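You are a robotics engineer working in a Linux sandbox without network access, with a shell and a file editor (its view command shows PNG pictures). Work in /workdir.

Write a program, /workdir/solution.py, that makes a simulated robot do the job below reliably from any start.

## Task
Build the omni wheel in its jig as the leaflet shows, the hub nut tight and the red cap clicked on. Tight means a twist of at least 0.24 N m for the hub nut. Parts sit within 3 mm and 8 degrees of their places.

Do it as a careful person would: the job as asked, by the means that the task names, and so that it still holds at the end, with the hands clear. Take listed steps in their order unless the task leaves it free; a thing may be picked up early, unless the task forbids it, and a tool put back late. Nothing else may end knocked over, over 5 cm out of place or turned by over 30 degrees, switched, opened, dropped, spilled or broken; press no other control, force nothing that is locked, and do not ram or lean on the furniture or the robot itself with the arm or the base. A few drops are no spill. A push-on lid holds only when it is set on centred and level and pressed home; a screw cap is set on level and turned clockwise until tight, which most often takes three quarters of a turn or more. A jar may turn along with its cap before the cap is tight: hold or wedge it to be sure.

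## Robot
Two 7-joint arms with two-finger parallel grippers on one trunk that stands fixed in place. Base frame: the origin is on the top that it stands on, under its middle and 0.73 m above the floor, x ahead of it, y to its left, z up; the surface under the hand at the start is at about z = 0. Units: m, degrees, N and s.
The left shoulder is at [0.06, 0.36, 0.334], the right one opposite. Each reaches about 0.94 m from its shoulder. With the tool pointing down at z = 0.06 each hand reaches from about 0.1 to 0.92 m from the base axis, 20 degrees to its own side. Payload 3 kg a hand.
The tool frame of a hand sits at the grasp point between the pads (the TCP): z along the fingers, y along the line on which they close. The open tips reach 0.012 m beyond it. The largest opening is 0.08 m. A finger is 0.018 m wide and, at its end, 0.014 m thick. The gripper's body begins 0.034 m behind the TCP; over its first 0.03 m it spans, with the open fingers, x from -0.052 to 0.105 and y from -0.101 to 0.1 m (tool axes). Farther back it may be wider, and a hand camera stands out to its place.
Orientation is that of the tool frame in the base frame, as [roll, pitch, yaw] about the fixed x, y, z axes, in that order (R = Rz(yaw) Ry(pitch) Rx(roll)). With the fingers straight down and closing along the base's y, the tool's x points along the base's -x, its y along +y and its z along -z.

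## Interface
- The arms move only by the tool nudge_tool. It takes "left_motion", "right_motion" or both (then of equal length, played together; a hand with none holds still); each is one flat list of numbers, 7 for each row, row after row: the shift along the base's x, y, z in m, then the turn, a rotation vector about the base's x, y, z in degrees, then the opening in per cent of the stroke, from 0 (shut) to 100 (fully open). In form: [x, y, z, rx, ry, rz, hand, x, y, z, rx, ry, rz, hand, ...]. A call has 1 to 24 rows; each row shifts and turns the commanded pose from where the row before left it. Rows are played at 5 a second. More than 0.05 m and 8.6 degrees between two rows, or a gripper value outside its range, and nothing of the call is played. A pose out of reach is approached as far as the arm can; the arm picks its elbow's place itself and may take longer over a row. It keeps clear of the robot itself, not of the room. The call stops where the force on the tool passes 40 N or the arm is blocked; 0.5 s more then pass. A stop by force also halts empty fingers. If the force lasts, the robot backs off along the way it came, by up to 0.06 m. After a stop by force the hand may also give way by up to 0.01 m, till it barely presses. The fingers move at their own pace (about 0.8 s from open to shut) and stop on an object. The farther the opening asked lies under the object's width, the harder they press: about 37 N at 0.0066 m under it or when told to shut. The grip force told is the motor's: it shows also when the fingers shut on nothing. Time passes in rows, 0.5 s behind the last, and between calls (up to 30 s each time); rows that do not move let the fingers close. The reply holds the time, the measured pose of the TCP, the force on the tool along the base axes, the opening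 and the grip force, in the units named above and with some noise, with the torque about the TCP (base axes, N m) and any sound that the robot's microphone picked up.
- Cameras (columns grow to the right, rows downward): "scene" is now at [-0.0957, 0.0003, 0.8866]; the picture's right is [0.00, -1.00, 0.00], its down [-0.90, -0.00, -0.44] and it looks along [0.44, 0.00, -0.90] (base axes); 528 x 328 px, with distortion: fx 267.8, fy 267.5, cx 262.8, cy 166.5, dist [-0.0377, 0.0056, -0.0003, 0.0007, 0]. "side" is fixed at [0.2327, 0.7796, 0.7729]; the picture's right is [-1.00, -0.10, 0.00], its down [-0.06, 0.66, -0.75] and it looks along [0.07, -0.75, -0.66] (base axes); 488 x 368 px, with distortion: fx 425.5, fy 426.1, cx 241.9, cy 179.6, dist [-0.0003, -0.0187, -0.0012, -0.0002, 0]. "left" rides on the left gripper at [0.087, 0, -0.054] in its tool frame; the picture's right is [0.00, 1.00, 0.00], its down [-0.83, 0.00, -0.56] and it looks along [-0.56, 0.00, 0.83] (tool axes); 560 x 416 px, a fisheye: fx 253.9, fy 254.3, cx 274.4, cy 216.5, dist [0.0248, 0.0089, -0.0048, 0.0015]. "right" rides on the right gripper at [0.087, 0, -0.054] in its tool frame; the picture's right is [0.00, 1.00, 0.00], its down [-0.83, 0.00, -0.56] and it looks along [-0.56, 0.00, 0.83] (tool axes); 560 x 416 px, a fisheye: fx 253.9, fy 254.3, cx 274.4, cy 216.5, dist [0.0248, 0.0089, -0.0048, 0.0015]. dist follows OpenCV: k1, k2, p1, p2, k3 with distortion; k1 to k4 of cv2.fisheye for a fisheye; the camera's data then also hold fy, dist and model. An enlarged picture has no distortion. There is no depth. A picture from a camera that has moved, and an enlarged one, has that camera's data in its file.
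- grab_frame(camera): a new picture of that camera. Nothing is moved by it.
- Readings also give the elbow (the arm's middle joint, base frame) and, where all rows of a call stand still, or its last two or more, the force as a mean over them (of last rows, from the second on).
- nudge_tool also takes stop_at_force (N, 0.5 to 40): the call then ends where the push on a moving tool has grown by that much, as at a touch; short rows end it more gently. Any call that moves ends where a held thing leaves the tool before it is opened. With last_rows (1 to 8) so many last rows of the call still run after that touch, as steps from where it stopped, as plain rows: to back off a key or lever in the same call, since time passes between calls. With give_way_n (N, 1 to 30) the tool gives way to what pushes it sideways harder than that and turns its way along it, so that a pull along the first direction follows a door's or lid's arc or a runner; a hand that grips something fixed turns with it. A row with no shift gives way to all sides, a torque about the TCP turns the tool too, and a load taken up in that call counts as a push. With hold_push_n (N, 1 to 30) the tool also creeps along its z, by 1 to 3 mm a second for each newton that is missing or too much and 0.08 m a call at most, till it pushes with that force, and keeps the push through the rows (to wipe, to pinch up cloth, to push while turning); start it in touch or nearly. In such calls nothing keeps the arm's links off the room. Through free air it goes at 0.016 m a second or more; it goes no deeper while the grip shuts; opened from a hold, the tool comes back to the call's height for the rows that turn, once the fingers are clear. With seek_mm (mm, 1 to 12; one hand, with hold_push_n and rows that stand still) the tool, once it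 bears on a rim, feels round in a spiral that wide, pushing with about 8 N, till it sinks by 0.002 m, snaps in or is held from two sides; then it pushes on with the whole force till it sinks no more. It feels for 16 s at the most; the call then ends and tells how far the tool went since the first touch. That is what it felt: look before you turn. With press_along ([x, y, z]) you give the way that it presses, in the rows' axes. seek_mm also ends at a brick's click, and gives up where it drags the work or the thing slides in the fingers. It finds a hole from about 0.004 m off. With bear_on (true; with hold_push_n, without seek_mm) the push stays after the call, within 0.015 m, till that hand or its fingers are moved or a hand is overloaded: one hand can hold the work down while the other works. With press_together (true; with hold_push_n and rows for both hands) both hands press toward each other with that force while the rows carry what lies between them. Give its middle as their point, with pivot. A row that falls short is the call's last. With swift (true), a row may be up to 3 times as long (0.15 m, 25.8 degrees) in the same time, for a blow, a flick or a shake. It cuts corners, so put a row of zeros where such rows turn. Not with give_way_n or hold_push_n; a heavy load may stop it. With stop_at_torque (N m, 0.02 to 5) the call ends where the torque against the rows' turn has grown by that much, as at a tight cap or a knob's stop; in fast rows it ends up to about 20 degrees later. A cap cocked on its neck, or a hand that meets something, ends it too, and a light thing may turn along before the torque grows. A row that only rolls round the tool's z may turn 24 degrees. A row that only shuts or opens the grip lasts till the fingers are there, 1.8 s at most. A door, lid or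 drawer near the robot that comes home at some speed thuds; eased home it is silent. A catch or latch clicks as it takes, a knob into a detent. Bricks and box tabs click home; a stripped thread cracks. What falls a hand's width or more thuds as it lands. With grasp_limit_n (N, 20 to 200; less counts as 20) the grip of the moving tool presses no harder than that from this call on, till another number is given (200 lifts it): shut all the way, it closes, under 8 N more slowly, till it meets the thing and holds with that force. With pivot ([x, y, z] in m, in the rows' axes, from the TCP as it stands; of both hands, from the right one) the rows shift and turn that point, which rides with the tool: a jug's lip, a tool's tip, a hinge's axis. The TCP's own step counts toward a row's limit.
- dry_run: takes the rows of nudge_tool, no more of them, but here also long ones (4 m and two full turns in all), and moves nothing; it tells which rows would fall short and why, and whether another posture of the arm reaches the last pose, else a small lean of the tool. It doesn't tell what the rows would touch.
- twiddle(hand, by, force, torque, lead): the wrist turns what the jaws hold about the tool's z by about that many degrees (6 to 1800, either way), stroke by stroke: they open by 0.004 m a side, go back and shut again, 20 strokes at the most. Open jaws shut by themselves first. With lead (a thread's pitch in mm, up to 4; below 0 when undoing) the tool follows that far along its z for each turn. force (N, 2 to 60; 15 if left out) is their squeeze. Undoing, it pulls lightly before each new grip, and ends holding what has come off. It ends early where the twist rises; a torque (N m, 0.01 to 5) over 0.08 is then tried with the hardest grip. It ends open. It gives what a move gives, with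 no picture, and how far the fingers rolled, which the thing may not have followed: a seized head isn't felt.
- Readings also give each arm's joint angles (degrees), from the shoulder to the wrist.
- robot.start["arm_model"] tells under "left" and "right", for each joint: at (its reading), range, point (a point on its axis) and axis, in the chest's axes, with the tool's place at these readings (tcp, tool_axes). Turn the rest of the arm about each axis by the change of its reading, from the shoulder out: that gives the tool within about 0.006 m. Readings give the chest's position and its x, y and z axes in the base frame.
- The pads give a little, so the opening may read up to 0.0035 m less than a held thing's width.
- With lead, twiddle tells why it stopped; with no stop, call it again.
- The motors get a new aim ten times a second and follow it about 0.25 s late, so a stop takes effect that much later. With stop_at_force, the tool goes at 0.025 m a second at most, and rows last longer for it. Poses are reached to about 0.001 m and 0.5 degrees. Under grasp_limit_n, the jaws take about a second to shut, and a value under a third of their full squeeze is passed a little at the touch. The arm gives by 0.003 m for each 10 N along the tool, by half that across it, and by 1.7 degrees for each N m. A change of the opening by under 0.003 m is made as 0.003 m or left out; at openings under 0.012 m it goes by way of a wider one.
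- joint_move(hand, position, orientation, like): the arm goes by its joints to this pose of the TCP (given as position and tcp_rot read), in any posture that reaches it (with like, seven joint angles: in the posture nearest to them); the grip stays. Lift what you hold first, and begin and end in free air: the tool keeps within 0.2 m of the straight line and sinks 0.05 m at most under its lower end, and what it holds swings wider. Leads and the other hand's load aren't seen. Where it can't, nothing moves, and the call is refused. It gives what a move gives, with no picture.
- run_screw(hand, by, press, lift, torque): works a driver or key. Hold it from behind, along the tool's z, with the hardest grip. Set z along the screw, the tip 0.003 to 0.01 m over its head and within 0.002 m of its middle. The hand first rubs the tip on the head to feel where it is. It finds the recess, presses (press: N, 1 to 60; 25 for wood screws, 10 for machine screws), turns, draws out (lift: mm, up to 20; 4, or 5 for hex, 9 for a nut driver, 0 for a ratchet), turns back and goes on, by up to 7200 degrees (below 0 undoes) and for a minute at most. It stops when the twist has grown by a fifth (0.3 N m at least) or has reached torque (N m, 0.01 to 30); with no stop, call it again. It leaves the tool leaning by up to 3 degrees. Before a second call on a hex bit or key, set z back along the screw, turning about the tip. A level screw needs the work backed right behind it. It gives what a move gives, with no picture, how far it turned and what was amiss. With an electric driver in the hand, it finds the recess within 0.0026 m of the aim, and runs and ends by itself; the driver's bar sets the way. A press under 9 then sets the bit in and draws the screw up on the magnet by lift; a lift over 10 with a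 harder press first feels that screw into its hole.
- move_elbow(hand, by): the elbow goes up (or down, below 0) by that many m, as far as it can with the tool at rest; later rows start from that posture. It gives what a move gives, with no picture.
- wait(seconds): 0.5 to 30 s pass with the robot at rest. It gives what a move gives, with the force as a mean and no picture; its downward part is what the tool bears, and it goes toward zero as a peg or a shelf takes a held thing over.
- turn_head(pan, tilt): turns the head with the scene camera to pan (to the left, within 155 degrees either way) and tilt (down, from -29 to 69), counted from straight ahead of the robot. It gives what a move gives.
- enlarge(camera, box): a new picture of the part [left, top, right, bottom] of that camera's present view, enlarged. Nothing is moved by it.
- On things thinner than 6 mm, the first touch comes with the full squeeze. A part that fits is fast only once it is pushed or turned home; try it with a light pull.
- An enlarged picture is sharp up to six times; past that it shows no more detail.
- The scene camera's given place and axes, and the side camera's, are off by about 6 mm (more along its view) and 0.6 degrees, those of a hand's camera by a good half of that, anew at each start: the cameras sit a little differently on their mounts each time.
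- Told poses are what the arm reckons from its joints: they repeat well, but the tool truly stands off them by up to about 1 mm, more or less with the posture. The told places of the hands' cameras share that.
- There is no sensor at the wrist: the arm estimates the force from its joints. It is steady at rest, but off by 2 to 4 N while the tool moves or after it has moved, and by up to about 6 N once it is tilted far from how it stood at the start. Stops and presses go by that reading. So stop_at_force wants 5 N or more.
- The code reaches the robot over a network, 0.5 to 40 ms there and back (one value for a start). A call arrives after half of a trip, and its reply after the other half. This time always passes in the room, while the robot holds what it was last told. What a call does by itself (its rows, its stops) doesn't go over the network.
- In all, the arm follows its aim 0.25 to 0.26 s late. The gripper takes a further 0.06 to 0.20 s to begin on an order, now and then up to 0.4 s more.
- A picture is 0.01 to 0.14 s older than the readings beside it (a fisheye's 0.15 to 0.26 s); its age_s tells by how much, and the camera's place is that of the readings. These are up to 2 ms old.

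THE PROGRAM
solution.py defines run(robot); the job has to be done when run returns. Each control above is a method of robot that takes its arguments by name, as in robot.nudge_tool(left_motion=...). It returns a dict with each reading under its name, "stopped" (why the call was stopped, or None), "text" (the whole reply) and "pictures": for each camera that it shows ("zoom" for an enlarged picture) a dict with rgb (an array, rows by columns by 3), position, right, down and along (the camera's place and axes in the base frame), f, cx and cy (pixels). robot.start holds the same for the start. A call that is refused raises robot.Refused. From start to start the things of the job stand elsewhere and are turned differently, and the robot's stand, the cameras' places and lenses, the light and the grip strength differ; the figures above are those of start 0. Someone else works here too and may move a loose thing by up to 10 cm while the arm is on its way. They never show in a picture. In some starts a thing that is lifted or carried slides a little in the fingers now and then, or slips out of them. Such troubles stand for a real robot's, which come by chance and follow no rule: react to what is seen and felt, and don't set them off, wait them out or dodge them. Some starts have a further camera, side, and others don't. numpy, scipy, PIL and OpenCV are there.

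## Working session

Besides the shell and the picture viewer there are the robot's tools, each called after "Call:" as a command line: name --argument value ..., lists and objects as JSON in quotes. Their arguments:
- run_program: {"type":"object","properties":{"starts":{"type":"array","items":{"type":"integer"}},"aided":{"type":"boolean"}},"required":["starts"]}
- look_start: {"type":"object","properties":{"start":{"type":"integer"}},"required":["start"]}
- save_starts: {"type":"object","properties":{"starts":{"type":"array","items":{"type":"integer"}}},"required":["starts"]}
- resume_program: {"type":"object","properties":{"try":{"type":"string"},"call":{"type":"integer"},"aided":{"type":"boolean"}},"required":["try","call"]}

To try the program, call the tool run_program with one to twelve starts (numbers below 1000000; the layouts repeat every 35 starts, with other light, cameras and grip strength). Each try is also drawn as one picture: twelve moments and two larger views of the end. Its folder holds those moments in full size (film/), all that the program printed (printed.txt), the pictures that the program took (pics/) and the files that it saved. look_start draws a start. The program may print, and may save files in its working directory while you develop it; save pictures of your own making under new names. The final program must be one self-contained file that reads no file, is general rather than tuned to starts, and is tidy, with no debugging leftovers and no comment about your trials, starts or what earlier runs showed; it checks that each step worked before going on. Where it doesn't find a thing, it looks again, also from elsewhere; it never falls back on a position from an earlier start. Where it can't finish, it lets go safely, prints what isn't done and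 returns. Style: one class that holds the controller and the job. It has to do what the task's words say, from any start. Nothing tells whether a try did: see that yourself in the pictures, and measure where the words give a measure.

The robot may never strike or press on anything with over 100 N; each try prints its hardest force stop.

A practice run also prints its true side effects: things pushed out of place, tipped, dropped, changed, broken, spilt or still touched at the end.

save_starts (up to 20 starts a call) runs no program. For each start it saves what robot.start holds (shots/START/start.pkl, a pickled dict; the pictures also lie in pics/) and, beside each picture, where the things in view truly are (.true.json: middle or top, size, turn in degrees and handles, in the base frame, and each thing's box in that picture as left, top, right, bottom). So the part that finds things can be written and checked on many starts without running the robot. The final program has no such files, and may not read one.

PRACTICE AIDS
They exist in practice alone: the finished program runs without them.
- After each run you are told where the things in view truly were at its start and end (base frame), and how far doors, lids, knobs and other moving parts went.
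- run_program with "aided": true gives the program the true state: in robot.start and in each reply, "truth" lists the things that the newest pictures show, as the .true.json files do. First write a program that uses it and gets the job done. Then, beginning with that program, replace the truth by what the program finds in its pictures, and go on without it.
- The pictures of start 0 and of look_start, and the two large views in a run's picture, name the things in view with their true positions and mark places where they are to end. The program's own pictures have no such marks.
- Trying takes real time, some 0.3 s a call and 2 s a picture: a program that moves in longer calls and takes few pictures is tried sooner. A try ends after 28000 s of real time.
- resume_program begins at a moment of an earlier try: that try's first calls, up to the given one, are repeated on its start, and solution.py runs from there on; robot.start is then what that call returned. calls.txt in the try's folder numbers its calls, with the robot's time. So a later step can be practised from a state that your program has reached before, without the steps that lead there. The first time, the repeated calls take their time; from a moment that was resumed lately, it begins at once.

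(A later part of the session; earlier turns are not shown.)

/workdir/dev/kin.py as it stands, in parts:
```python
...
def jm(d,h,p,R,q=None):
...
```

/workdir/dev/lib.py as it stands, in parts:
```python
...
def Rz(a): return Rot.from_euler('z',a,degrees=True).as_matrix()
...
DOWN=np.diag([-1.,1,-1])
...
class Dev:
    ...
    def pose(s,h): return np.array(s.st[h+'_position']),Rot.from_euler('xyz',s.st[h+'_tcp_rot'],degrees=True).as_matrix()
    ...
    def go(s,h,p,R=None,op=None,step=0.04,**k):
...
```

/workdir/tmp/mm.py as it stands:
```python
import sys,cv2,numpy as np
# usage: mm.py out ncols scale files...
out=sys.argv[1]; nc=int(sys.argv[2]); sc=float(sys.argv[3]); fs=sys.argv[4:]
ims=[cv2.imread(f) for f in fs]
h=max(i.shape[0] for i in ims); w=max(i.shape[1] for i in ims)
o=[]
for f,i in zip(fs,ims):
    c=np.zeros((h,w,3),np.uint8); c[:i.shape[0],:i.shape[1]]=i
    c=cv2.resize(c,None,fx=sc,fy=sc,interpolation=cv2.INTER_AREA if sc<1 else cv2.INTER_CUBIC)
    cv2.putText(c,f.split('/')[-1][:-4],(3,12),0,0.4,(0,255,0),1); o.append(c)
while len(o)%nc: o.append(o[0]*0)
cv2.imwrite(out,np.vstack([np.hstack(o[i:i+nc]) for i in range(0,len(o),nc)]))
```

```bash
cd /workdir; R=$(ls -d runs/* | tail -1); grep -v -E "^(left_|chest|head|right_elbow|right_joint|right_ft)" $R/printed.txt; python3 tmp/mm.py tmp/a.png 3 0.9 $(ls $R/pics/*.png | grep -v 000_)
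```

```text
left go [0.4  0.36 0.3 ] err [-0.8 -0.4 -0.2] 0.25 F [-0.1, -0.6, -0.2] q [7.3, -36.3, -7.3, 157.6, -4.8, 58.5, 3.9] t 1.7
right go [ 0.38 -0.05  0.25] err [-0.2  0.9  0.3] 0.0 F [-1.7, -1.9, 0.3] q [19.3, -11.9, 25.0, 144.0, 6.7, 47.1, 39.1] t 3.8
right go [ 0.3  -0.05  0.2 ] err [ 1.   0.9 -0.1] 0.35 F [1.5, 0.6, -0.7] q [43.5, -9.9, 4.7, 150.3, 17.8, 48.9, -135.1] t 8.7
right go [ 0.33 -0.05  0.12] err [-0.6 -0.5 -0.6] 0.36 F [-0.9, 0.4, 0.8] q [37.9, 2.3, 10.9, 154.3, -0.7, 23.5, -40.4] t 11.5
small 14.2 [ 0.3295 -0.0505  0.1196] [ 0.3295 -0.0505  0.1196] [179.7, 0.0, -90.0]
small 15.9 [ 0.3301 -0.0503  0.1194] [ 0.33   -0.0503  0.1194] [179.7, 0.0, -90.0]
small 17.7 [ 0.3301 -0.0503  0.1194] [ 0.33   -0.0503  0.1194] [179.7, 0.0, -90.0]
small 19.4 [ 0.3301 -0.0503  0.1194] [ 0.3301 -0.0503  0.1194] [179.7, 0.0, -90.0]
small 21.1 [ 0.3314 -0.0505  0.1193] [ 0.3313 -0.0505  0.1193] [179.7, 0.0, -90.0]
small 22.9 [ 0.3313 -0.0505  0.1193] [ 0.3313 -0.0505  0.1193] [179.7, 0.0, -90.0]
small- 23.6 [ 0.3313 -0.0505  0.1193] [179.7, 0.0, -90.0]
small- 24.3 [ 0.3313 -0.0505  0.1193] [179.7, 0.0, -90.0]
small- 25.0 [ 0.3303 -0.0501  0.1193] [179.8, 0.0, -89.5]
small- 25.7 [ 0.3303 -0.0501  0.1193] [179.7, 0.0, -89.5]
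small- 26.5 [ 0.3303 -0.0501  0.1193] [179.7, 0.0, -89.5]
small- 27.2 [ 0.3298 -0.0504  0.1193] [179.8, 0.0, -89.0]
zero 27.9 [ 0.3299 -0.0504  0.1192] [179.7, 0.0, -89.0]
zero 28.6 [ 0.3299 -0.0504  0.1193] [179.7, 0.0, -89.0]
zero 29.3 [ 0.3299 -0.0504  0.1193] [179.7, 0.0, -89.0]
0.16 every row is in reach
0.14 every row is in reach
0.12 right hand would fall short: row 2 (row 2: the arm would meet the robot's body; short by 0.018 m and 0.0 degrees; no clear posture reaches the last pose from here; it does with the tool turned by [0.0, 15.0, 0.0] degrees about the base axes)
0.1 right hand would fall short: row 2 (row 2: the arm would meet the robot's body; short by 0.037 m and 0.0 degrees; no clear posture reaches the last pose from here)
0.08 right hand would fall short: row 2 (row 2: the arm would meet the robot's body; short by 0.057 m and 0.0 degrees; no clear posture reaches the last pose from here)
0.06 right hand would fall short: row 2 (row 2: the arm would meet the robot's body; short by 0.077 m and 0.0 degrees; no clear posture reaches the last pose from here)
right go [ 0.237 -0.117  0.08 ] err [-0.7 -0.5  0.1] 0.41 F [0.1, -1.2, -0.2] q [41.5, -2.5, 13.8, 173.4, 4.3, 8.6, -67.8] t 30.9
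   roller ([237.06, -115.91, 19.78], [0.0, 0.0, -61.41]) 0.64
right go [ 0.2371 -0.1159  0.0473] err [-0.1  0.2 -0.2] 0.22 F [-0.5, -0.5, 0.9] q [47.6, 7.7, 1.6, 170.8, -17.5, 1.5, -52.0] t 32.8
right go [ 0.2371 -0.1159  0.0353] err [ 0.4 -0.5 -0.1] 0.14 F [0.6, 0.0, 0.7] q [51.6, 11.2, -2.9, 170.0, -19.0, -1.3, -50.9] t 33.8
time: 34.8
right_position: [0.2373, -0.1163, 0.0353]
right_tcp_rot: [-179.9, -0.1, -61.4]
right_force: [0.6, 0.0, 0.8]
right_mean force: [0.56, 0.02, 0.94]
right_finger_gap: 0.048
right_gripper_force: 0.1
time: 36.3
right_position: [0.237, -0.1159, 0.0354]
right_tcp_rot: [179.7, 0.1, -61.8]
right_force: [0.1, -0.7, 1.0]
right_mean force: [-0.19, -0.24, 1.09]
right_finger_gap: 0.037
right_gripper_force: 22.3
right joints allow a turn about the tool's z of: [230.0, -200.0]
held exp ([0.07, -0.12, 15.62], [-179.7, 0.1, -0.39])
right go [ 0.2371 -0.1159  0.0853] err [ 0.4 -1.  -0.3] 0.1 F [1.4, -0.1, 0.5] q [32.1, -3.9, 24.6, 172.9, 9.4, 11.0, -70.8] t 37.3
gap 0.037 21.8
   held ([237.16, -116.81, 69.45], [-0.03, 0.0, -61.98]) 0.58
held ([0.06, 0.09, 15.35], [-179.73, 0.1, 0.18])
right go [ 0.2371 -0.1159  0.0473] err [-0.3  0.   0.6] 0.2 F [-0.6, -0.2, -0.8] q [40.5, 7.8, 6.8, 170.5, -22.8, 2.0, -48.2] t 39.4
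STOP stopped in row 1 (right hand): the force on the tool changed by as much as was asked; the commanded pose now lies on the row's line, as far along as the tool got
right go [ 0.2371 -0.1159  0.0313] err [0.  1.2 4.2] 0.0 F [-0.3, -1.7, 1.7] q [47.5, 11.4, -0.9, 169.3, -26.5, -0.7, -45.1] t 40.9
time: 40.9
right_position: [0.2371, -0.1147, 0.0355]
right_tcp_rot: [179.9, 0.1, -61.8]
right_force: [-0.3, -1.7, 1.7]
right_finger_gap: 0.037
right_gripper_force: 21.1
right joints allow a turn about the tool's z of: [230.0, -200.0]
stopped in row 1 (right hand): the force on the tool changed by as much as was asked; the commanded pose now lies on the row's line, as far along as the tool got
[0.237, -0.1147, 0.0355] [0.5, -1.5, 0.7] [ 0.23705596 -0.11591391  0.03527951]
0.047 42.8
right go [ 0.2371 -0.1159  0.0953] err [-0.1 -1.  -0.4] 0.1 F [0.5, 0.2, -1.5] q [32.8, -7.0, 25.4, 173.2, 13.7, 13.5, -73.6] t 43.9
   roller ([237.23, -115.09, 19.52], [0.0, -0.0, -61.75]) 0.6
```

View /workdir/tmp/a.png

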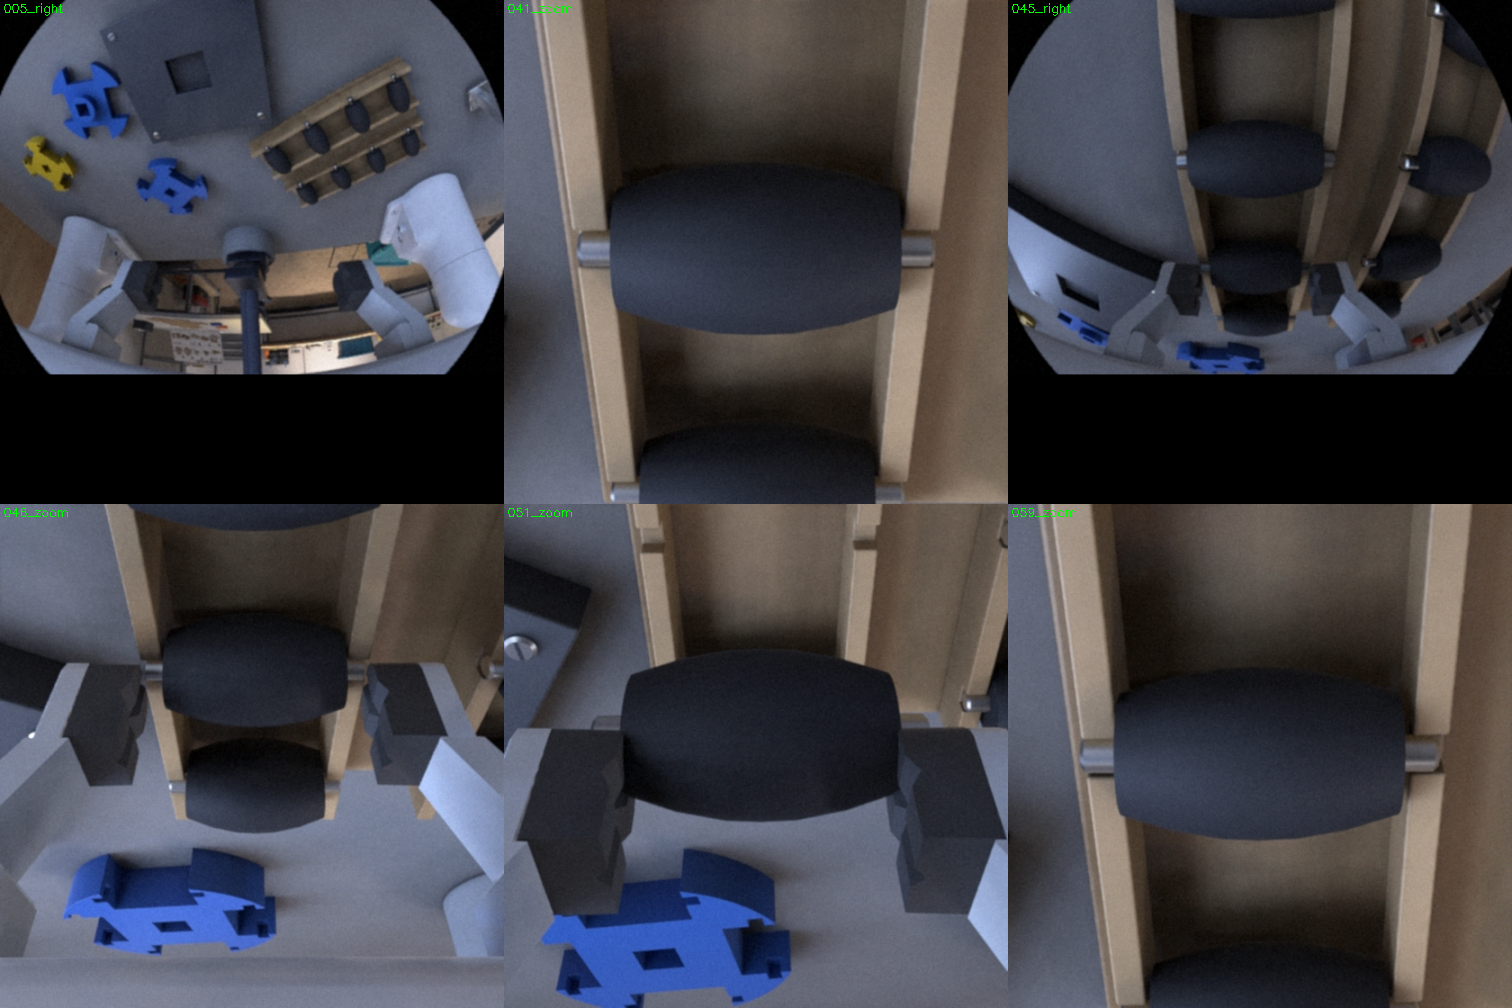

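```bash
cd /workdir; cat > dev/e4.py <<'E'
def run(robot):
    d=Dev(robot); A=np.array; h='right'
    d.go('left',[0.40,0.36,0.3]); d.go('right',[0.38,-0.05,0.25])
    cmd=A([0.33,0,0.12]); jm(d,h,cmd,Rz(30)@DOWN,A([52,7,1,148,0,25,23.]))
    def mv(rows,**k):
        nonlocal cmd
        rows=np.atleast_2d(A(rows,float))*1e-3; cmd=cmd+rows.sum(0); d.rows(h,[[*r,0,0,0,100] for r in rows],**k); return err()
    def err():
        p,R=d.pose(h); return ' '.join('%4.1f'%x for x in (p-cmd)*1e3)+' /'+' '.join('%4.1f'%x for x in Rot.from_matrix(R@(Rz(30)@DOWN).T).as_rotvec(degrees=True))
    for ax in range(3):
        print('A',ax,' | '.join(mv(np.eye(3)[ax]*.3)[:14] for k in range(10)))
    print('B'); 
    for k in range(5): print(mv([0,0,10]),'|',mv([0,0,-10]))
    print('B slow')
    for k in range(5): print(mv([0,0,10]),'|',mv([[0,0,-1]]*10))
    print('B 3mm')
    for k in range(5): print(mv([0,0,3]),'|',mv([0,0,-3]))
    print('C')
    for k in range(10): print(mv([0,0,-1],stop_at_force=8))
    print('D')
    for k in range(6):
        mv(np.random.randn(3)*5); v=A([1,1,1.]); print(mv([v*2,-v*3.5,v*2.5,-v*1.6,v*.9,-v*.3]),'|',mv([[0,0,0]]*10))
    print('E')
    for k in range(6):
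        cmd=cmd+np.random.randn(3)*.002; q=A(d.st[h+'_joint angles']); t=d.st['time']
        d.st=robot.joint_move(hand=h,position=[float(x) for x in cmd],orientation=[float(x) for x in Rot.from_matrix(Rz(30)@DOWN).as_euler('xyz',degrees=True)],like=[float(x) for x in q]); print(err(),d.st['time']-t)
    print('F')
    for k in range(6): print(mv([0,0,5]),'|',mv([0,0,-5],give_way_n=5),d.st['time'])
    print(d.st['text'][-300:])
E
cat dev/lib.py dev/kin.py dev/e4.py > solution.py
```

```text
(no output)
```

Call:
run_program --starts '[0]'

```text
start 0: the program ran to its end; ended at 107 s after 109 calls; force stops 0; side effects: none; picture: runs/008_start0/film.png
truly, at the start (base frame, m): wheel hub middle [0.284, -0.353, 0.046], turned -147.0 degrees; roller carrier middle [0.174, 0.083, 0.008], turned -142.0 degrees; wheel roller middle [0.145, -0.107, 0.02], turned -61.0 degrees; wheel roller middle [0.17, -0.153, 0.02], turned -61.0 degrees; wheel roller middle [0.195, -0.199, 0.02], turned -61.0 degrees; wheel roller middle [0.22, -0.244, 0.02], turned -61.0 degrees; carrier cover middle [0.331, 0.131, 0.01], turned -104.0 degrees; roller carrier middle [0.269, 0.277, 0.008], turned -58.0 degrees; wheel roller middle [0.212, -0.071, 0.02], turned -61.0 degrees; wheel roller middle [0.237, -0.117, 0.02], turned -61.0 degrees; wheel roller middle [0.262, -0.162, 0.02], turned -61.0 degrees; wheel roller middle [0.287, -0.208, 0.02], turned -61.0 degrees; carrier cover middle [0.529, 0.32, 0.01], turned -109.0 degrees; hub nut middle [0.489, -0.351, 0.011], turned -76.0 degrees; hub cap middle [0.43, -0.284, 0.007], turned 52.0 degrees; wheel leaflet middle [0.618, -0.02, 0.133], turned -85.0 degrees
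truly, at the end (base frame, m): wheel hub middle [0.284, -0.353, 0.046], turned -147.0 degrees; roller carrier middle [0.174, 0.083, 0.008], turned -142.0 degrees; wheel roller middle [0.145, -0.107, 0.02], turned -61.0 degrees; wheel roller middle [0.17, -0.153, 0.02], turned -61.0 degrees; wheel roller middle [0.195, -0.199, 0.02], turned -61.0 degrees; wheel roller middle [0.22, -0.244, 0.02], turned -61.0 degrees; carrier cover middle [0.331, 0.131, 0.01], turned -104.0 degrees; roller carrier middle [0.269, 0.277, 0.008], turned -58.0 degrees; wheel roller middle [0.212, -0.071, 0.02], turned -61.0 degrees; wheel roller middle [0.237, -0.117, 0.02], turned -61.0 degrees; wheel roller middle [0.262, -0.162, 0.02], turned -61.0 degrees; wheel roller middle [0.287, -0.208, 0.02], turned -61.0 degrees; carrier cover middle [0.529, 0.32, 0.01], turned -109.0 degrees; hub nut middle [0.489, -0.351, 0.011], turned -76.0 degrees; hub cap middle [0.43, -0.284, 0.007], turned 52.0 degrees; roller holder middle [0.216, -0.158, 0.011], turned -61.0 degrees
 -0.1 -0.4 /-0.1  0.0 -0.1 |  0.2  0.3  0.5 /-0.0  0.1 -0.1
-0.1  0.1 -0.4 /-0.1  0.0 -0.1 |  0.3  0.2 -0.1 /-0.1  0.0 -0.1
B slow
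-0.3 -0.3 -0.1 /-0.1  0.0 -0.1 | -0.1  0.0 -0.2 /-0.1  0.0 -0.1
 0.1  0.1  0.2 /-0.0  0.1 -0.1 |  0.1  0.5  0.3 /-0.1  0.0 -0.1
-0.3  0.0  0.5 /-0.0  0.1 -0.1 | -0.1 -0.2  0.3 /-0.1  0.0 -0.1
-0.2  0.2  0.1 /-0.1  0.0 -0.1 | -0.1  0.3  0.3 /-0.1  0.0 -0.1
-0.3  0.0  0.1 /-0.1  0.0 -0.1 | -0.1  0.0 -0.1 /-0.1  0.0 -0.1
B 3mm
-0.0  0.2  0.1 /-0.1  0.0 -0.1 |  0.1  0.3 -0.1 /-0.1  0.0 -0.1
 0.1  0.0  0.1 /-0.1  0.0 -0.1 | -0.1  0.2 -0.1 /-0.1  0.0 -0.1
 0.2  0.1 -0.5 /-0.1  0.0 -0.1 | -0.2  0.2  0.3 /-0.0  0.1 -0.1
-0.3  0.0  0.1 /-0.1  0.0 -0.1 | -0.1  0.0 -0.4 /-0.1  0.0 -0.1
-0.3 -0.2 -0.1 /-0.1  0.0 -0.1 | -0.0  0.1 -0.2 /-0.1  0.0 -0.1
C
-0.1  0.2 -0.2 /-0.1  0.0 -0.1
-0.1  0.0 -0.2 /-0.1  0.0 -0.1
-0.1  0.0 -0.5 /-0.1  0.0 -0.1
-0.2  0.1 -0.1 /-0.1  0.0 -0.1
-0.2  0.2 -0.2 /-0.1  0.0 -0.1
-0.3  0.2 -0.4 /-0.1  0.0 -0.1
-0.2  0.0 -0.5 /-0.1  0.0 -0.1
-0.1  0.1 -0.6 /-0.1  0.0 -0.1
-0.0  0.2 -0.1 /-0.0  0.1 -0.1
-0.2  0.0  0.7 /-0.1  0.0 -0.1
D
 0.3  0.4 -0.0 /-0.1  0.0 -0.1 |  0.3  0.4 -0.0 /-0.1  0.0 -0.1
-0.1 -0.1 -0.1 /-0.1  0.0 -0.1 | -0.1 -0.1 -0.1 /-0.1  0.0 -0.1
 0.7 -0.0 -0.2 /-0.1  0.0 -0.1 |  0.6  0.1 -0.2 /-0.1  0.0 -0.1
 0.2 -0.2 -0.1 /-0.1  0.0 -0.1 |  0.2 -0.2 -0.1 /-0.1  0.0 -0.1
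 0.2 -0.1  0.0 /-0.1  0.0 -0.1 |  0.2 -0.1  0.0 /-0.1  0.0 -0.1
 0.5  0.4 -0.0 /-0.1  0.0 -0.1 |  0.5  0.4 -0.0 /-0.1  0.0 -0.1
E
-0.2  0.1 -0.3 /-0.1  0.0 -0.1 0.7999999999999972
-0.3  0.2 -0.1 /-0.0  0.1 -0.1 0.7000000000000028
-0.2  0.4  0.1 /-0.1  0.0 -0.1 0.7000000000000028
-0.3  0.1 -0.5 /-0.1  0.0 -0.1 0.8999999999999915
-0.0  0.2  0.5 /-0.1  0.0 -0.1 0.7999999999999972
 0.0 -0.0 -0.3 /-0.0  0.1 -0.1 0.7000000000000028
F
 0.1 -0.2  0.2 /-0.1  0.0 -0.1 |  0.2  0.2 -0.2 /-0.0  0.1 -0.1 100.2
 0.0 -0.2 -0.0 /-0.1  0.0 -0.1 |  0.2  0.1 -0.7 /-0.1  0.0 -0.1 101.7
 0.2 -0.1 -0.3 /-0.1  0.0 -0.1 |  0.2  0.3 -0.2 /-0.1  0.0 -0.1 103.1
 0.3  0.1  0.4 /-0.1  0.0 -0.1 |  0.4  0.1 -0.4 /-0.1  0.0 -0.1 104.5
 0.3  0.2 -0.0 /-0.1  0.0 -0.1 | -0.4  0.3 -0.6 /-0.1  0.0 -0.1 106.0
-0.1  0.2 -0.1 /-0.1  0.0 -0.1 |  0.0  0.4 -0.0 /-0.0  0.1 -0.1 107.4
.1
right_joint angles: [48.2, 3.8, 4.8, 148.1, -0.7, 28.3, 23.7]
right_elbow: [0.1228, -0.2791, 0.6442]
right joints allow a turn about the tool's z of: [90.0, -230.0]
chest position: [0.0002, 0.0001, 0.3341]
chest axes: [[1.0, 0.0, 0.0], [0.0, 1.0, 0.0], [0.0, 0.0, 1.0]]
head pan, tilt: [0.3, 64.1]
```

```bash
cd /workdir; R=$(ls -d runs/* | tail -1); head -32 $R/printed.txt
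```

```text
left go [0.4  0.36 0.3 ] err [-1.3  0.3 -0.5] 0.25 F [-0.2, -0.5, 0.0] q [7.3, -36.4, -7.3, 157.7, -4.9, 58.4, 3.8] t 1.7
right go [ 0.38 -0.05  0.25] err [-0.4  0.6 -0.2] 0.0 F [-1.6, -1.2, 0.4] q [19.3, -12.0, 24.9, 144.1, 6.8, 47.0, 39.1] t 3.8
right jm [0.33 0.   0.12] err [ 0.  -0.5 -0.5] 0.22 q [ 52.   7.   1. 148.   0.  25.  23.] dq [-1.   0.2  1.  -0.9 -0.6  0.9  0.6] dt 1.6 None
A 0 -0.1 -0.6 -0.2 | -0.4 -0.5 -0.2 |  0.3 -0.5 -0.2 | -0.0 -0.5 -0.2 | -0.3 -0.5 -0.2 | -0.6 -0.5 -0.2 |  0.4 -0.5 -0.3 |  0.1 -0.5 -0.3 | -0.2 -0.5 -0.3 |  0.3 -0.6 -0.2
A 1  0.2  0.4 -0.2 |  0.2  0.0 -0.3 |  0.2 -0.3 -0.3 |  0.3  0.2 -0.1 |  0.3 -0.2 -0.2 |  0.3 -0.5 -0.2 |  0.3 -0.8 -0.2 |  0.1  0.2 -0.4 |  0.1 -0.2 -0.5 |  0.1 -0.5 -0.4
A 2  0.1 -0.5 -0.7 |  0.2  0.7  0.1 |  0.2  0.6 -0.3 |  0.2  0.6 -0.6 |  0.3  0.6  0.1 |  0.3  0.6 -0.2 |  0.3  0.6 -0.5 |  0.2  0.4  0.2 |  0.2  0.4 -0.2 |  0.2  0.4 -0.4
B
 0.3  0.4  0.3 /-0.0  0.1 -0.1 |  0.3 -0.2 -0.1 /-0.0  0.1 -0.1
 0.3  0.4 -0.3 /-0.1  0.0 -0.1 | -0.0 -0.3 -0.3 /-0.1  0.0 -0.1
-0.1 -0.1  0.1 /-0.0  0.1 -0.1 |  0.2  0.4  0.0 /-0.0  0.1 -0.1
-0.1 -0.1 -0.4 /-0.1  0.0 -0.1 |  0.2  0.3  0.5 /-0.0  0.1 -0.1
-0.1  0.1 -0.4 /-0.1  0.0 -0.1 |  0.3  0.2 -0.1 /-0.1  0.0 -0.1
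B slow
-0.3 -0.3 -0.1 /-0.1  0.0 -0.1 | -0.1  0.0 -0.2 /-0.1  0.0 -0.1
 0.1  0.1  0.2 /-0.0  0.1 -0.1 |  0.1  0.5  0.3 /-0.1  0.0 -0.1
-0.3  0.0  0.5 /-0.0  0.1 -0.1 | -0.1 -0.2  0.3 /-0.1  0.0 -0.1
-0.2  0.2  0.1 /-0.1  0.0 -0.1 | -0.1  0.3  0.3 /-0.1  0.0 -0.1
-0.3  0.0  0.1 /-0.1  0.0 -0.1 | -0.1  0.0 -0.1 /-0.1  0.0 -0.1
B 3mm
-0.0  0.2  0.1 /-0.1  0.0 -0.1 |  0.1  0.3 -0.1 /-0.1  0.0 -0.1
 0.1  0.0  0.1 /-0.1  0.0 -0.1 | -0.1  0.2 -0.1 /-0.1  0.0 -0.1
 0.2  0.1 -0.5 /-0.1  0.0 -0.1 | -0.2  0.2  0.3 /-0.0  0.1 -0.1
-0.3  0.0  0.1 /-0.1  0.0 -0.1 | -0.1  0.0 -0.4 /-0.1  0.0 -0.1
-0.3 -0.2 -0.1 /-0.1  0.0 -0.1 | -0.0  0.1 -0.2 /-0.1  0.0 -0.1
C
-0.1  0.2 -0.2 /-0.1  0.0 -0.1
-0.1  0.0 -0.2 /-0.1  0.0 -0.1
-0.1  0.0 -0.5 /-0.1  0.0 -0.1
-0.2  0.1 -0.1 /-0.1  0.0 -0.1
-0.2  0.2 -0.2 /-0.1  0.0 -0.1
-0.3  0.2 -0.4 /-0.1  0.0 -0.1
-0.2  0.0 -0.5 /-0.1  0.0 -0.1
```

```bash
cd /workdir && ls -la . src dev tmp runs | head -150 && cat src/a_geom.py
```

```text
.:
total 44
drwxr-xr-x  9 agent agent 4096 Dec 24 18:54 .
drwxr-xr-x 22 root  root  4096 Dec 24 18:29 ..
drwxr-xr-x  2 agent agent 4096 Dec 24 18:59 dev
drwxr-xr-x  2 agent agent 4096 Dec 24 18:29 pics
drwxr-xr-x  8 agent agent 4096 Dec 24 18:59 runs
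drwxr-xr-x 37 agent agent 4096 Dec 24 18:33 shots
-rw-r--r--  1 agent agent 7548 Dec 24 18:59 solution.py
drwxr-xr-x  2 agent agent 4096 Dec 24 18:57 src
drwxr-xr-x  3 agent agent 4096 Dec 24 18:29 start0
drwxr-xr-x  2 agent agent 4096 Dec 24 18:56 tmp

dev:
total 32
drwxr-xr-x 2 agent agent 4096 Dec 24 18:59 .
drwxr-xr-x 9 agent agent 4096 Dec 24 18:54 ..
-rw-r--r-- 1 agent agent 2108 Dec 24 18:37 e1.py
-rw-r--r-- 1 agent agent 1408 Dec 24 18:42 e2.py
-rw-r--r-- 1 agent agent 2876 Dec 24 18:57 e3.py
-rw-r--r-- 1 agent agent 1594 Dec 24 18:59 e4.py
-rw-r--r-- 1 agent agent 2648 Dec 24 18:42 kin.py
-rw-r--r-- 1 agent agent 3306 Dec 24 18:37 lib.py

runs:
total 32
drwxr-xr-x 8 agent agent 4096 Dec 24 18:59 .
drwxr-xr-x 9 agent agent 4096 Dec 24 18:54 ..
drwxr-xr-x 4 agent agent 4096 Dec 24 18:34 003_start0
drwxr-xr-x 4 agent agent 4096 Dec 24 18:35 004_start0
drwxr-xr-x 4 agent agent 4096 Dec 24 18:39 005_start0
drwxr-xr-x 4 agent agent 4096 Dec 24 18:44 006_start0
drwxr-xr-x 4 agent agent 4096 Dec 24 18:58 007_start0
drwxr-xr-x 4 agent agent 4096 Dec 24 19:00 008_start0

src:
total 28
drwxr-xr-x 2 agent agent 4096 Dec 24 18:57 .
drwxr-xr-x 9 agent agent 4096 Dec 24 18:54 ..
-rw-r--r-- 1 agent agent 2201 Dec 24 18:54 a_geom.py
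-rw-r--r-- 1 agent agent 7483 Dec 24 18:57 b_shapes.py
-rw-r--r-- 1 agent agent 7030 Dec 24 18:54 c_vision.py

tmp:
total 15652
drwxr-xr-x 2 agent agent    4096 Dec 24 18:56 .
drwxr-xr-x 9 agent agent    4096 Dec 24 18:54 ..
-rw-r--r-- 1 agent agent 1921684 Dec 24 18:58 a.png
-rw-r--r-- 1 agent agent 1419328 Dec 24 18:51 b.png
-rw-r--r-- 1 agent agent 1435436 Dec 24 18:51 c.png
-rw-r--r-- 1 agent agent     276 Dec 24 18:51 cal.pkl
-rw-r--r-- 1 agent agent 1964699 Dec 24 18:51 d.png
-rw-r--r-- 1 agent agent    1143 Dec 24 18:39 geo1.py
-rw-r--r-- 1 agent agent    6428 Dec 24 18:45 geo2.py
-rw-r--r-- 1 agent agent    1055 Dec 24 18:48 geo3.py
-rw-r--r-- 1 agent agent    3081 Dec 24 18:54 geo4.py
-rw-r--r-- 1 agent agent    2924 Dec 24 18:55 geo5.py
-rw-r--r-- 1 agent agent    3642 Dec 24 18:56 geo6.py
-rw-r--r-- 1 agent agent    5954 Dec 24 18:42 lk.py
-rw-r--r-- 1 agent agent 3124769 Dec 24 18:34 m0.png
-rw-r--r-- 1 agent agent 3098172 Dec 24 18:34 m1.png
-rw-r--r-- 1 agent agent 2978244 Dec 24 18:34 m2.png
-rw-r--r-- 1 agent agent     618 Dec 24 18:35 mm.py
-rw-r--r-- 1 agent agent     551 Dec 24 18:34 mont.py
-rw-r--r-- 1 agent agent     293 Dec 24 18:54 mount.pkl
-rw-r--r-- 1 agent agent     726 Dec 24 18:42 t1.py
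-rw-r--r-- 1 agent agent    1041 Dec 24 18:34 tr.py
"""Builds the omni wheel of the leaflet in its jig.

Lengths are in metres and angles in degrees, except that shapes are drawn in millimetres.
A pose is a 4 x 4 matrix; a twist is a shift and a rotation vector (in radians) in one array.
"""
import itertools

import cv2
import numpy as np
from scipy.optimize import least_squares
from scipy.spatial.transform import Rotation

MM = 0.001
DEG = np.pi / 180


# ------------------------------------------------------------------ poses

def spin(axis, degrees):
    """Rotation matrices about the x (0), y (1) or z (2) axis."""
    angle = np.radians(np.asarray(degrees, float))
    i, j = (axis + 1) % 3, (axis + 2) % 3
    out = np.zeros(angle.shape + (3, 3))
    out[..., axis, axis] = 1
    out[..., i, i] = out[..., j, j] = np.cos(angle)
    out[..., j, i] = np.sin(angle)
    out[..., i, j] = -np.sin(angle)
    return out


def pose(x=0.0, y=0.0, z=0.0, yaw=0.0, pitch=0.0, roll=0.0):
    return frame((x, y, z), spin(2, yaw) @ spin(1, pitch) @ spin(0, roll))


def frame(origin, axes):
    out = np.eye(4)
    out[:3, :3], out[:3, 3] = axes, origin
    return out


def inverse(T):
    return frame(-T[:3, :3].T @ T[:3, 3], T[:3, :3].T)


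def carry(T, points):
    return np.asarray(points) @ T[:3, :3].T + T[:3, 3]


def twisted(T, twist):
    """The pose T after a twist in its own axes."""
    return T @ frame(twist[:3], Rotation.from_rotvec(twist[3:]).as_matrix())


def twist_between(A, B):
    step = inverse(A) @ B
    return np.r_[step[:3, 3], Rotation.from_matrix(step[:3, :3]).as_rotvec()]


def raised(T, height):
    return pose(z=height) @ T


def yaw_of(T):
    return np.degrees(np.arctan2(T[1, 0], T[0, 0]))


def tilt_of(T):
    return np.degrees(np.arccos(np.clip(T[2, 2], -1, 1)))


def apart(A, B):
    """The distance between two poses as seen from above."""
    return np.hypot(*(A[:2, 3] - B[:2, 3]))


def spread(x=0.0, y=0.0, z=0.0, roll=0.0, pitch=0.0, yaw=0.0):
    """A size for each part of a twist, from millimetres and degrees."""
    return np.array([x * MM, y * MM, z * MM, roll * DEG, pitch * DEG, yaw * DEG])


def unit(vectors):
    return vectors / (np.linalg.norm(vectors, axis=-1, keepdims=True) + 1e-12)
```

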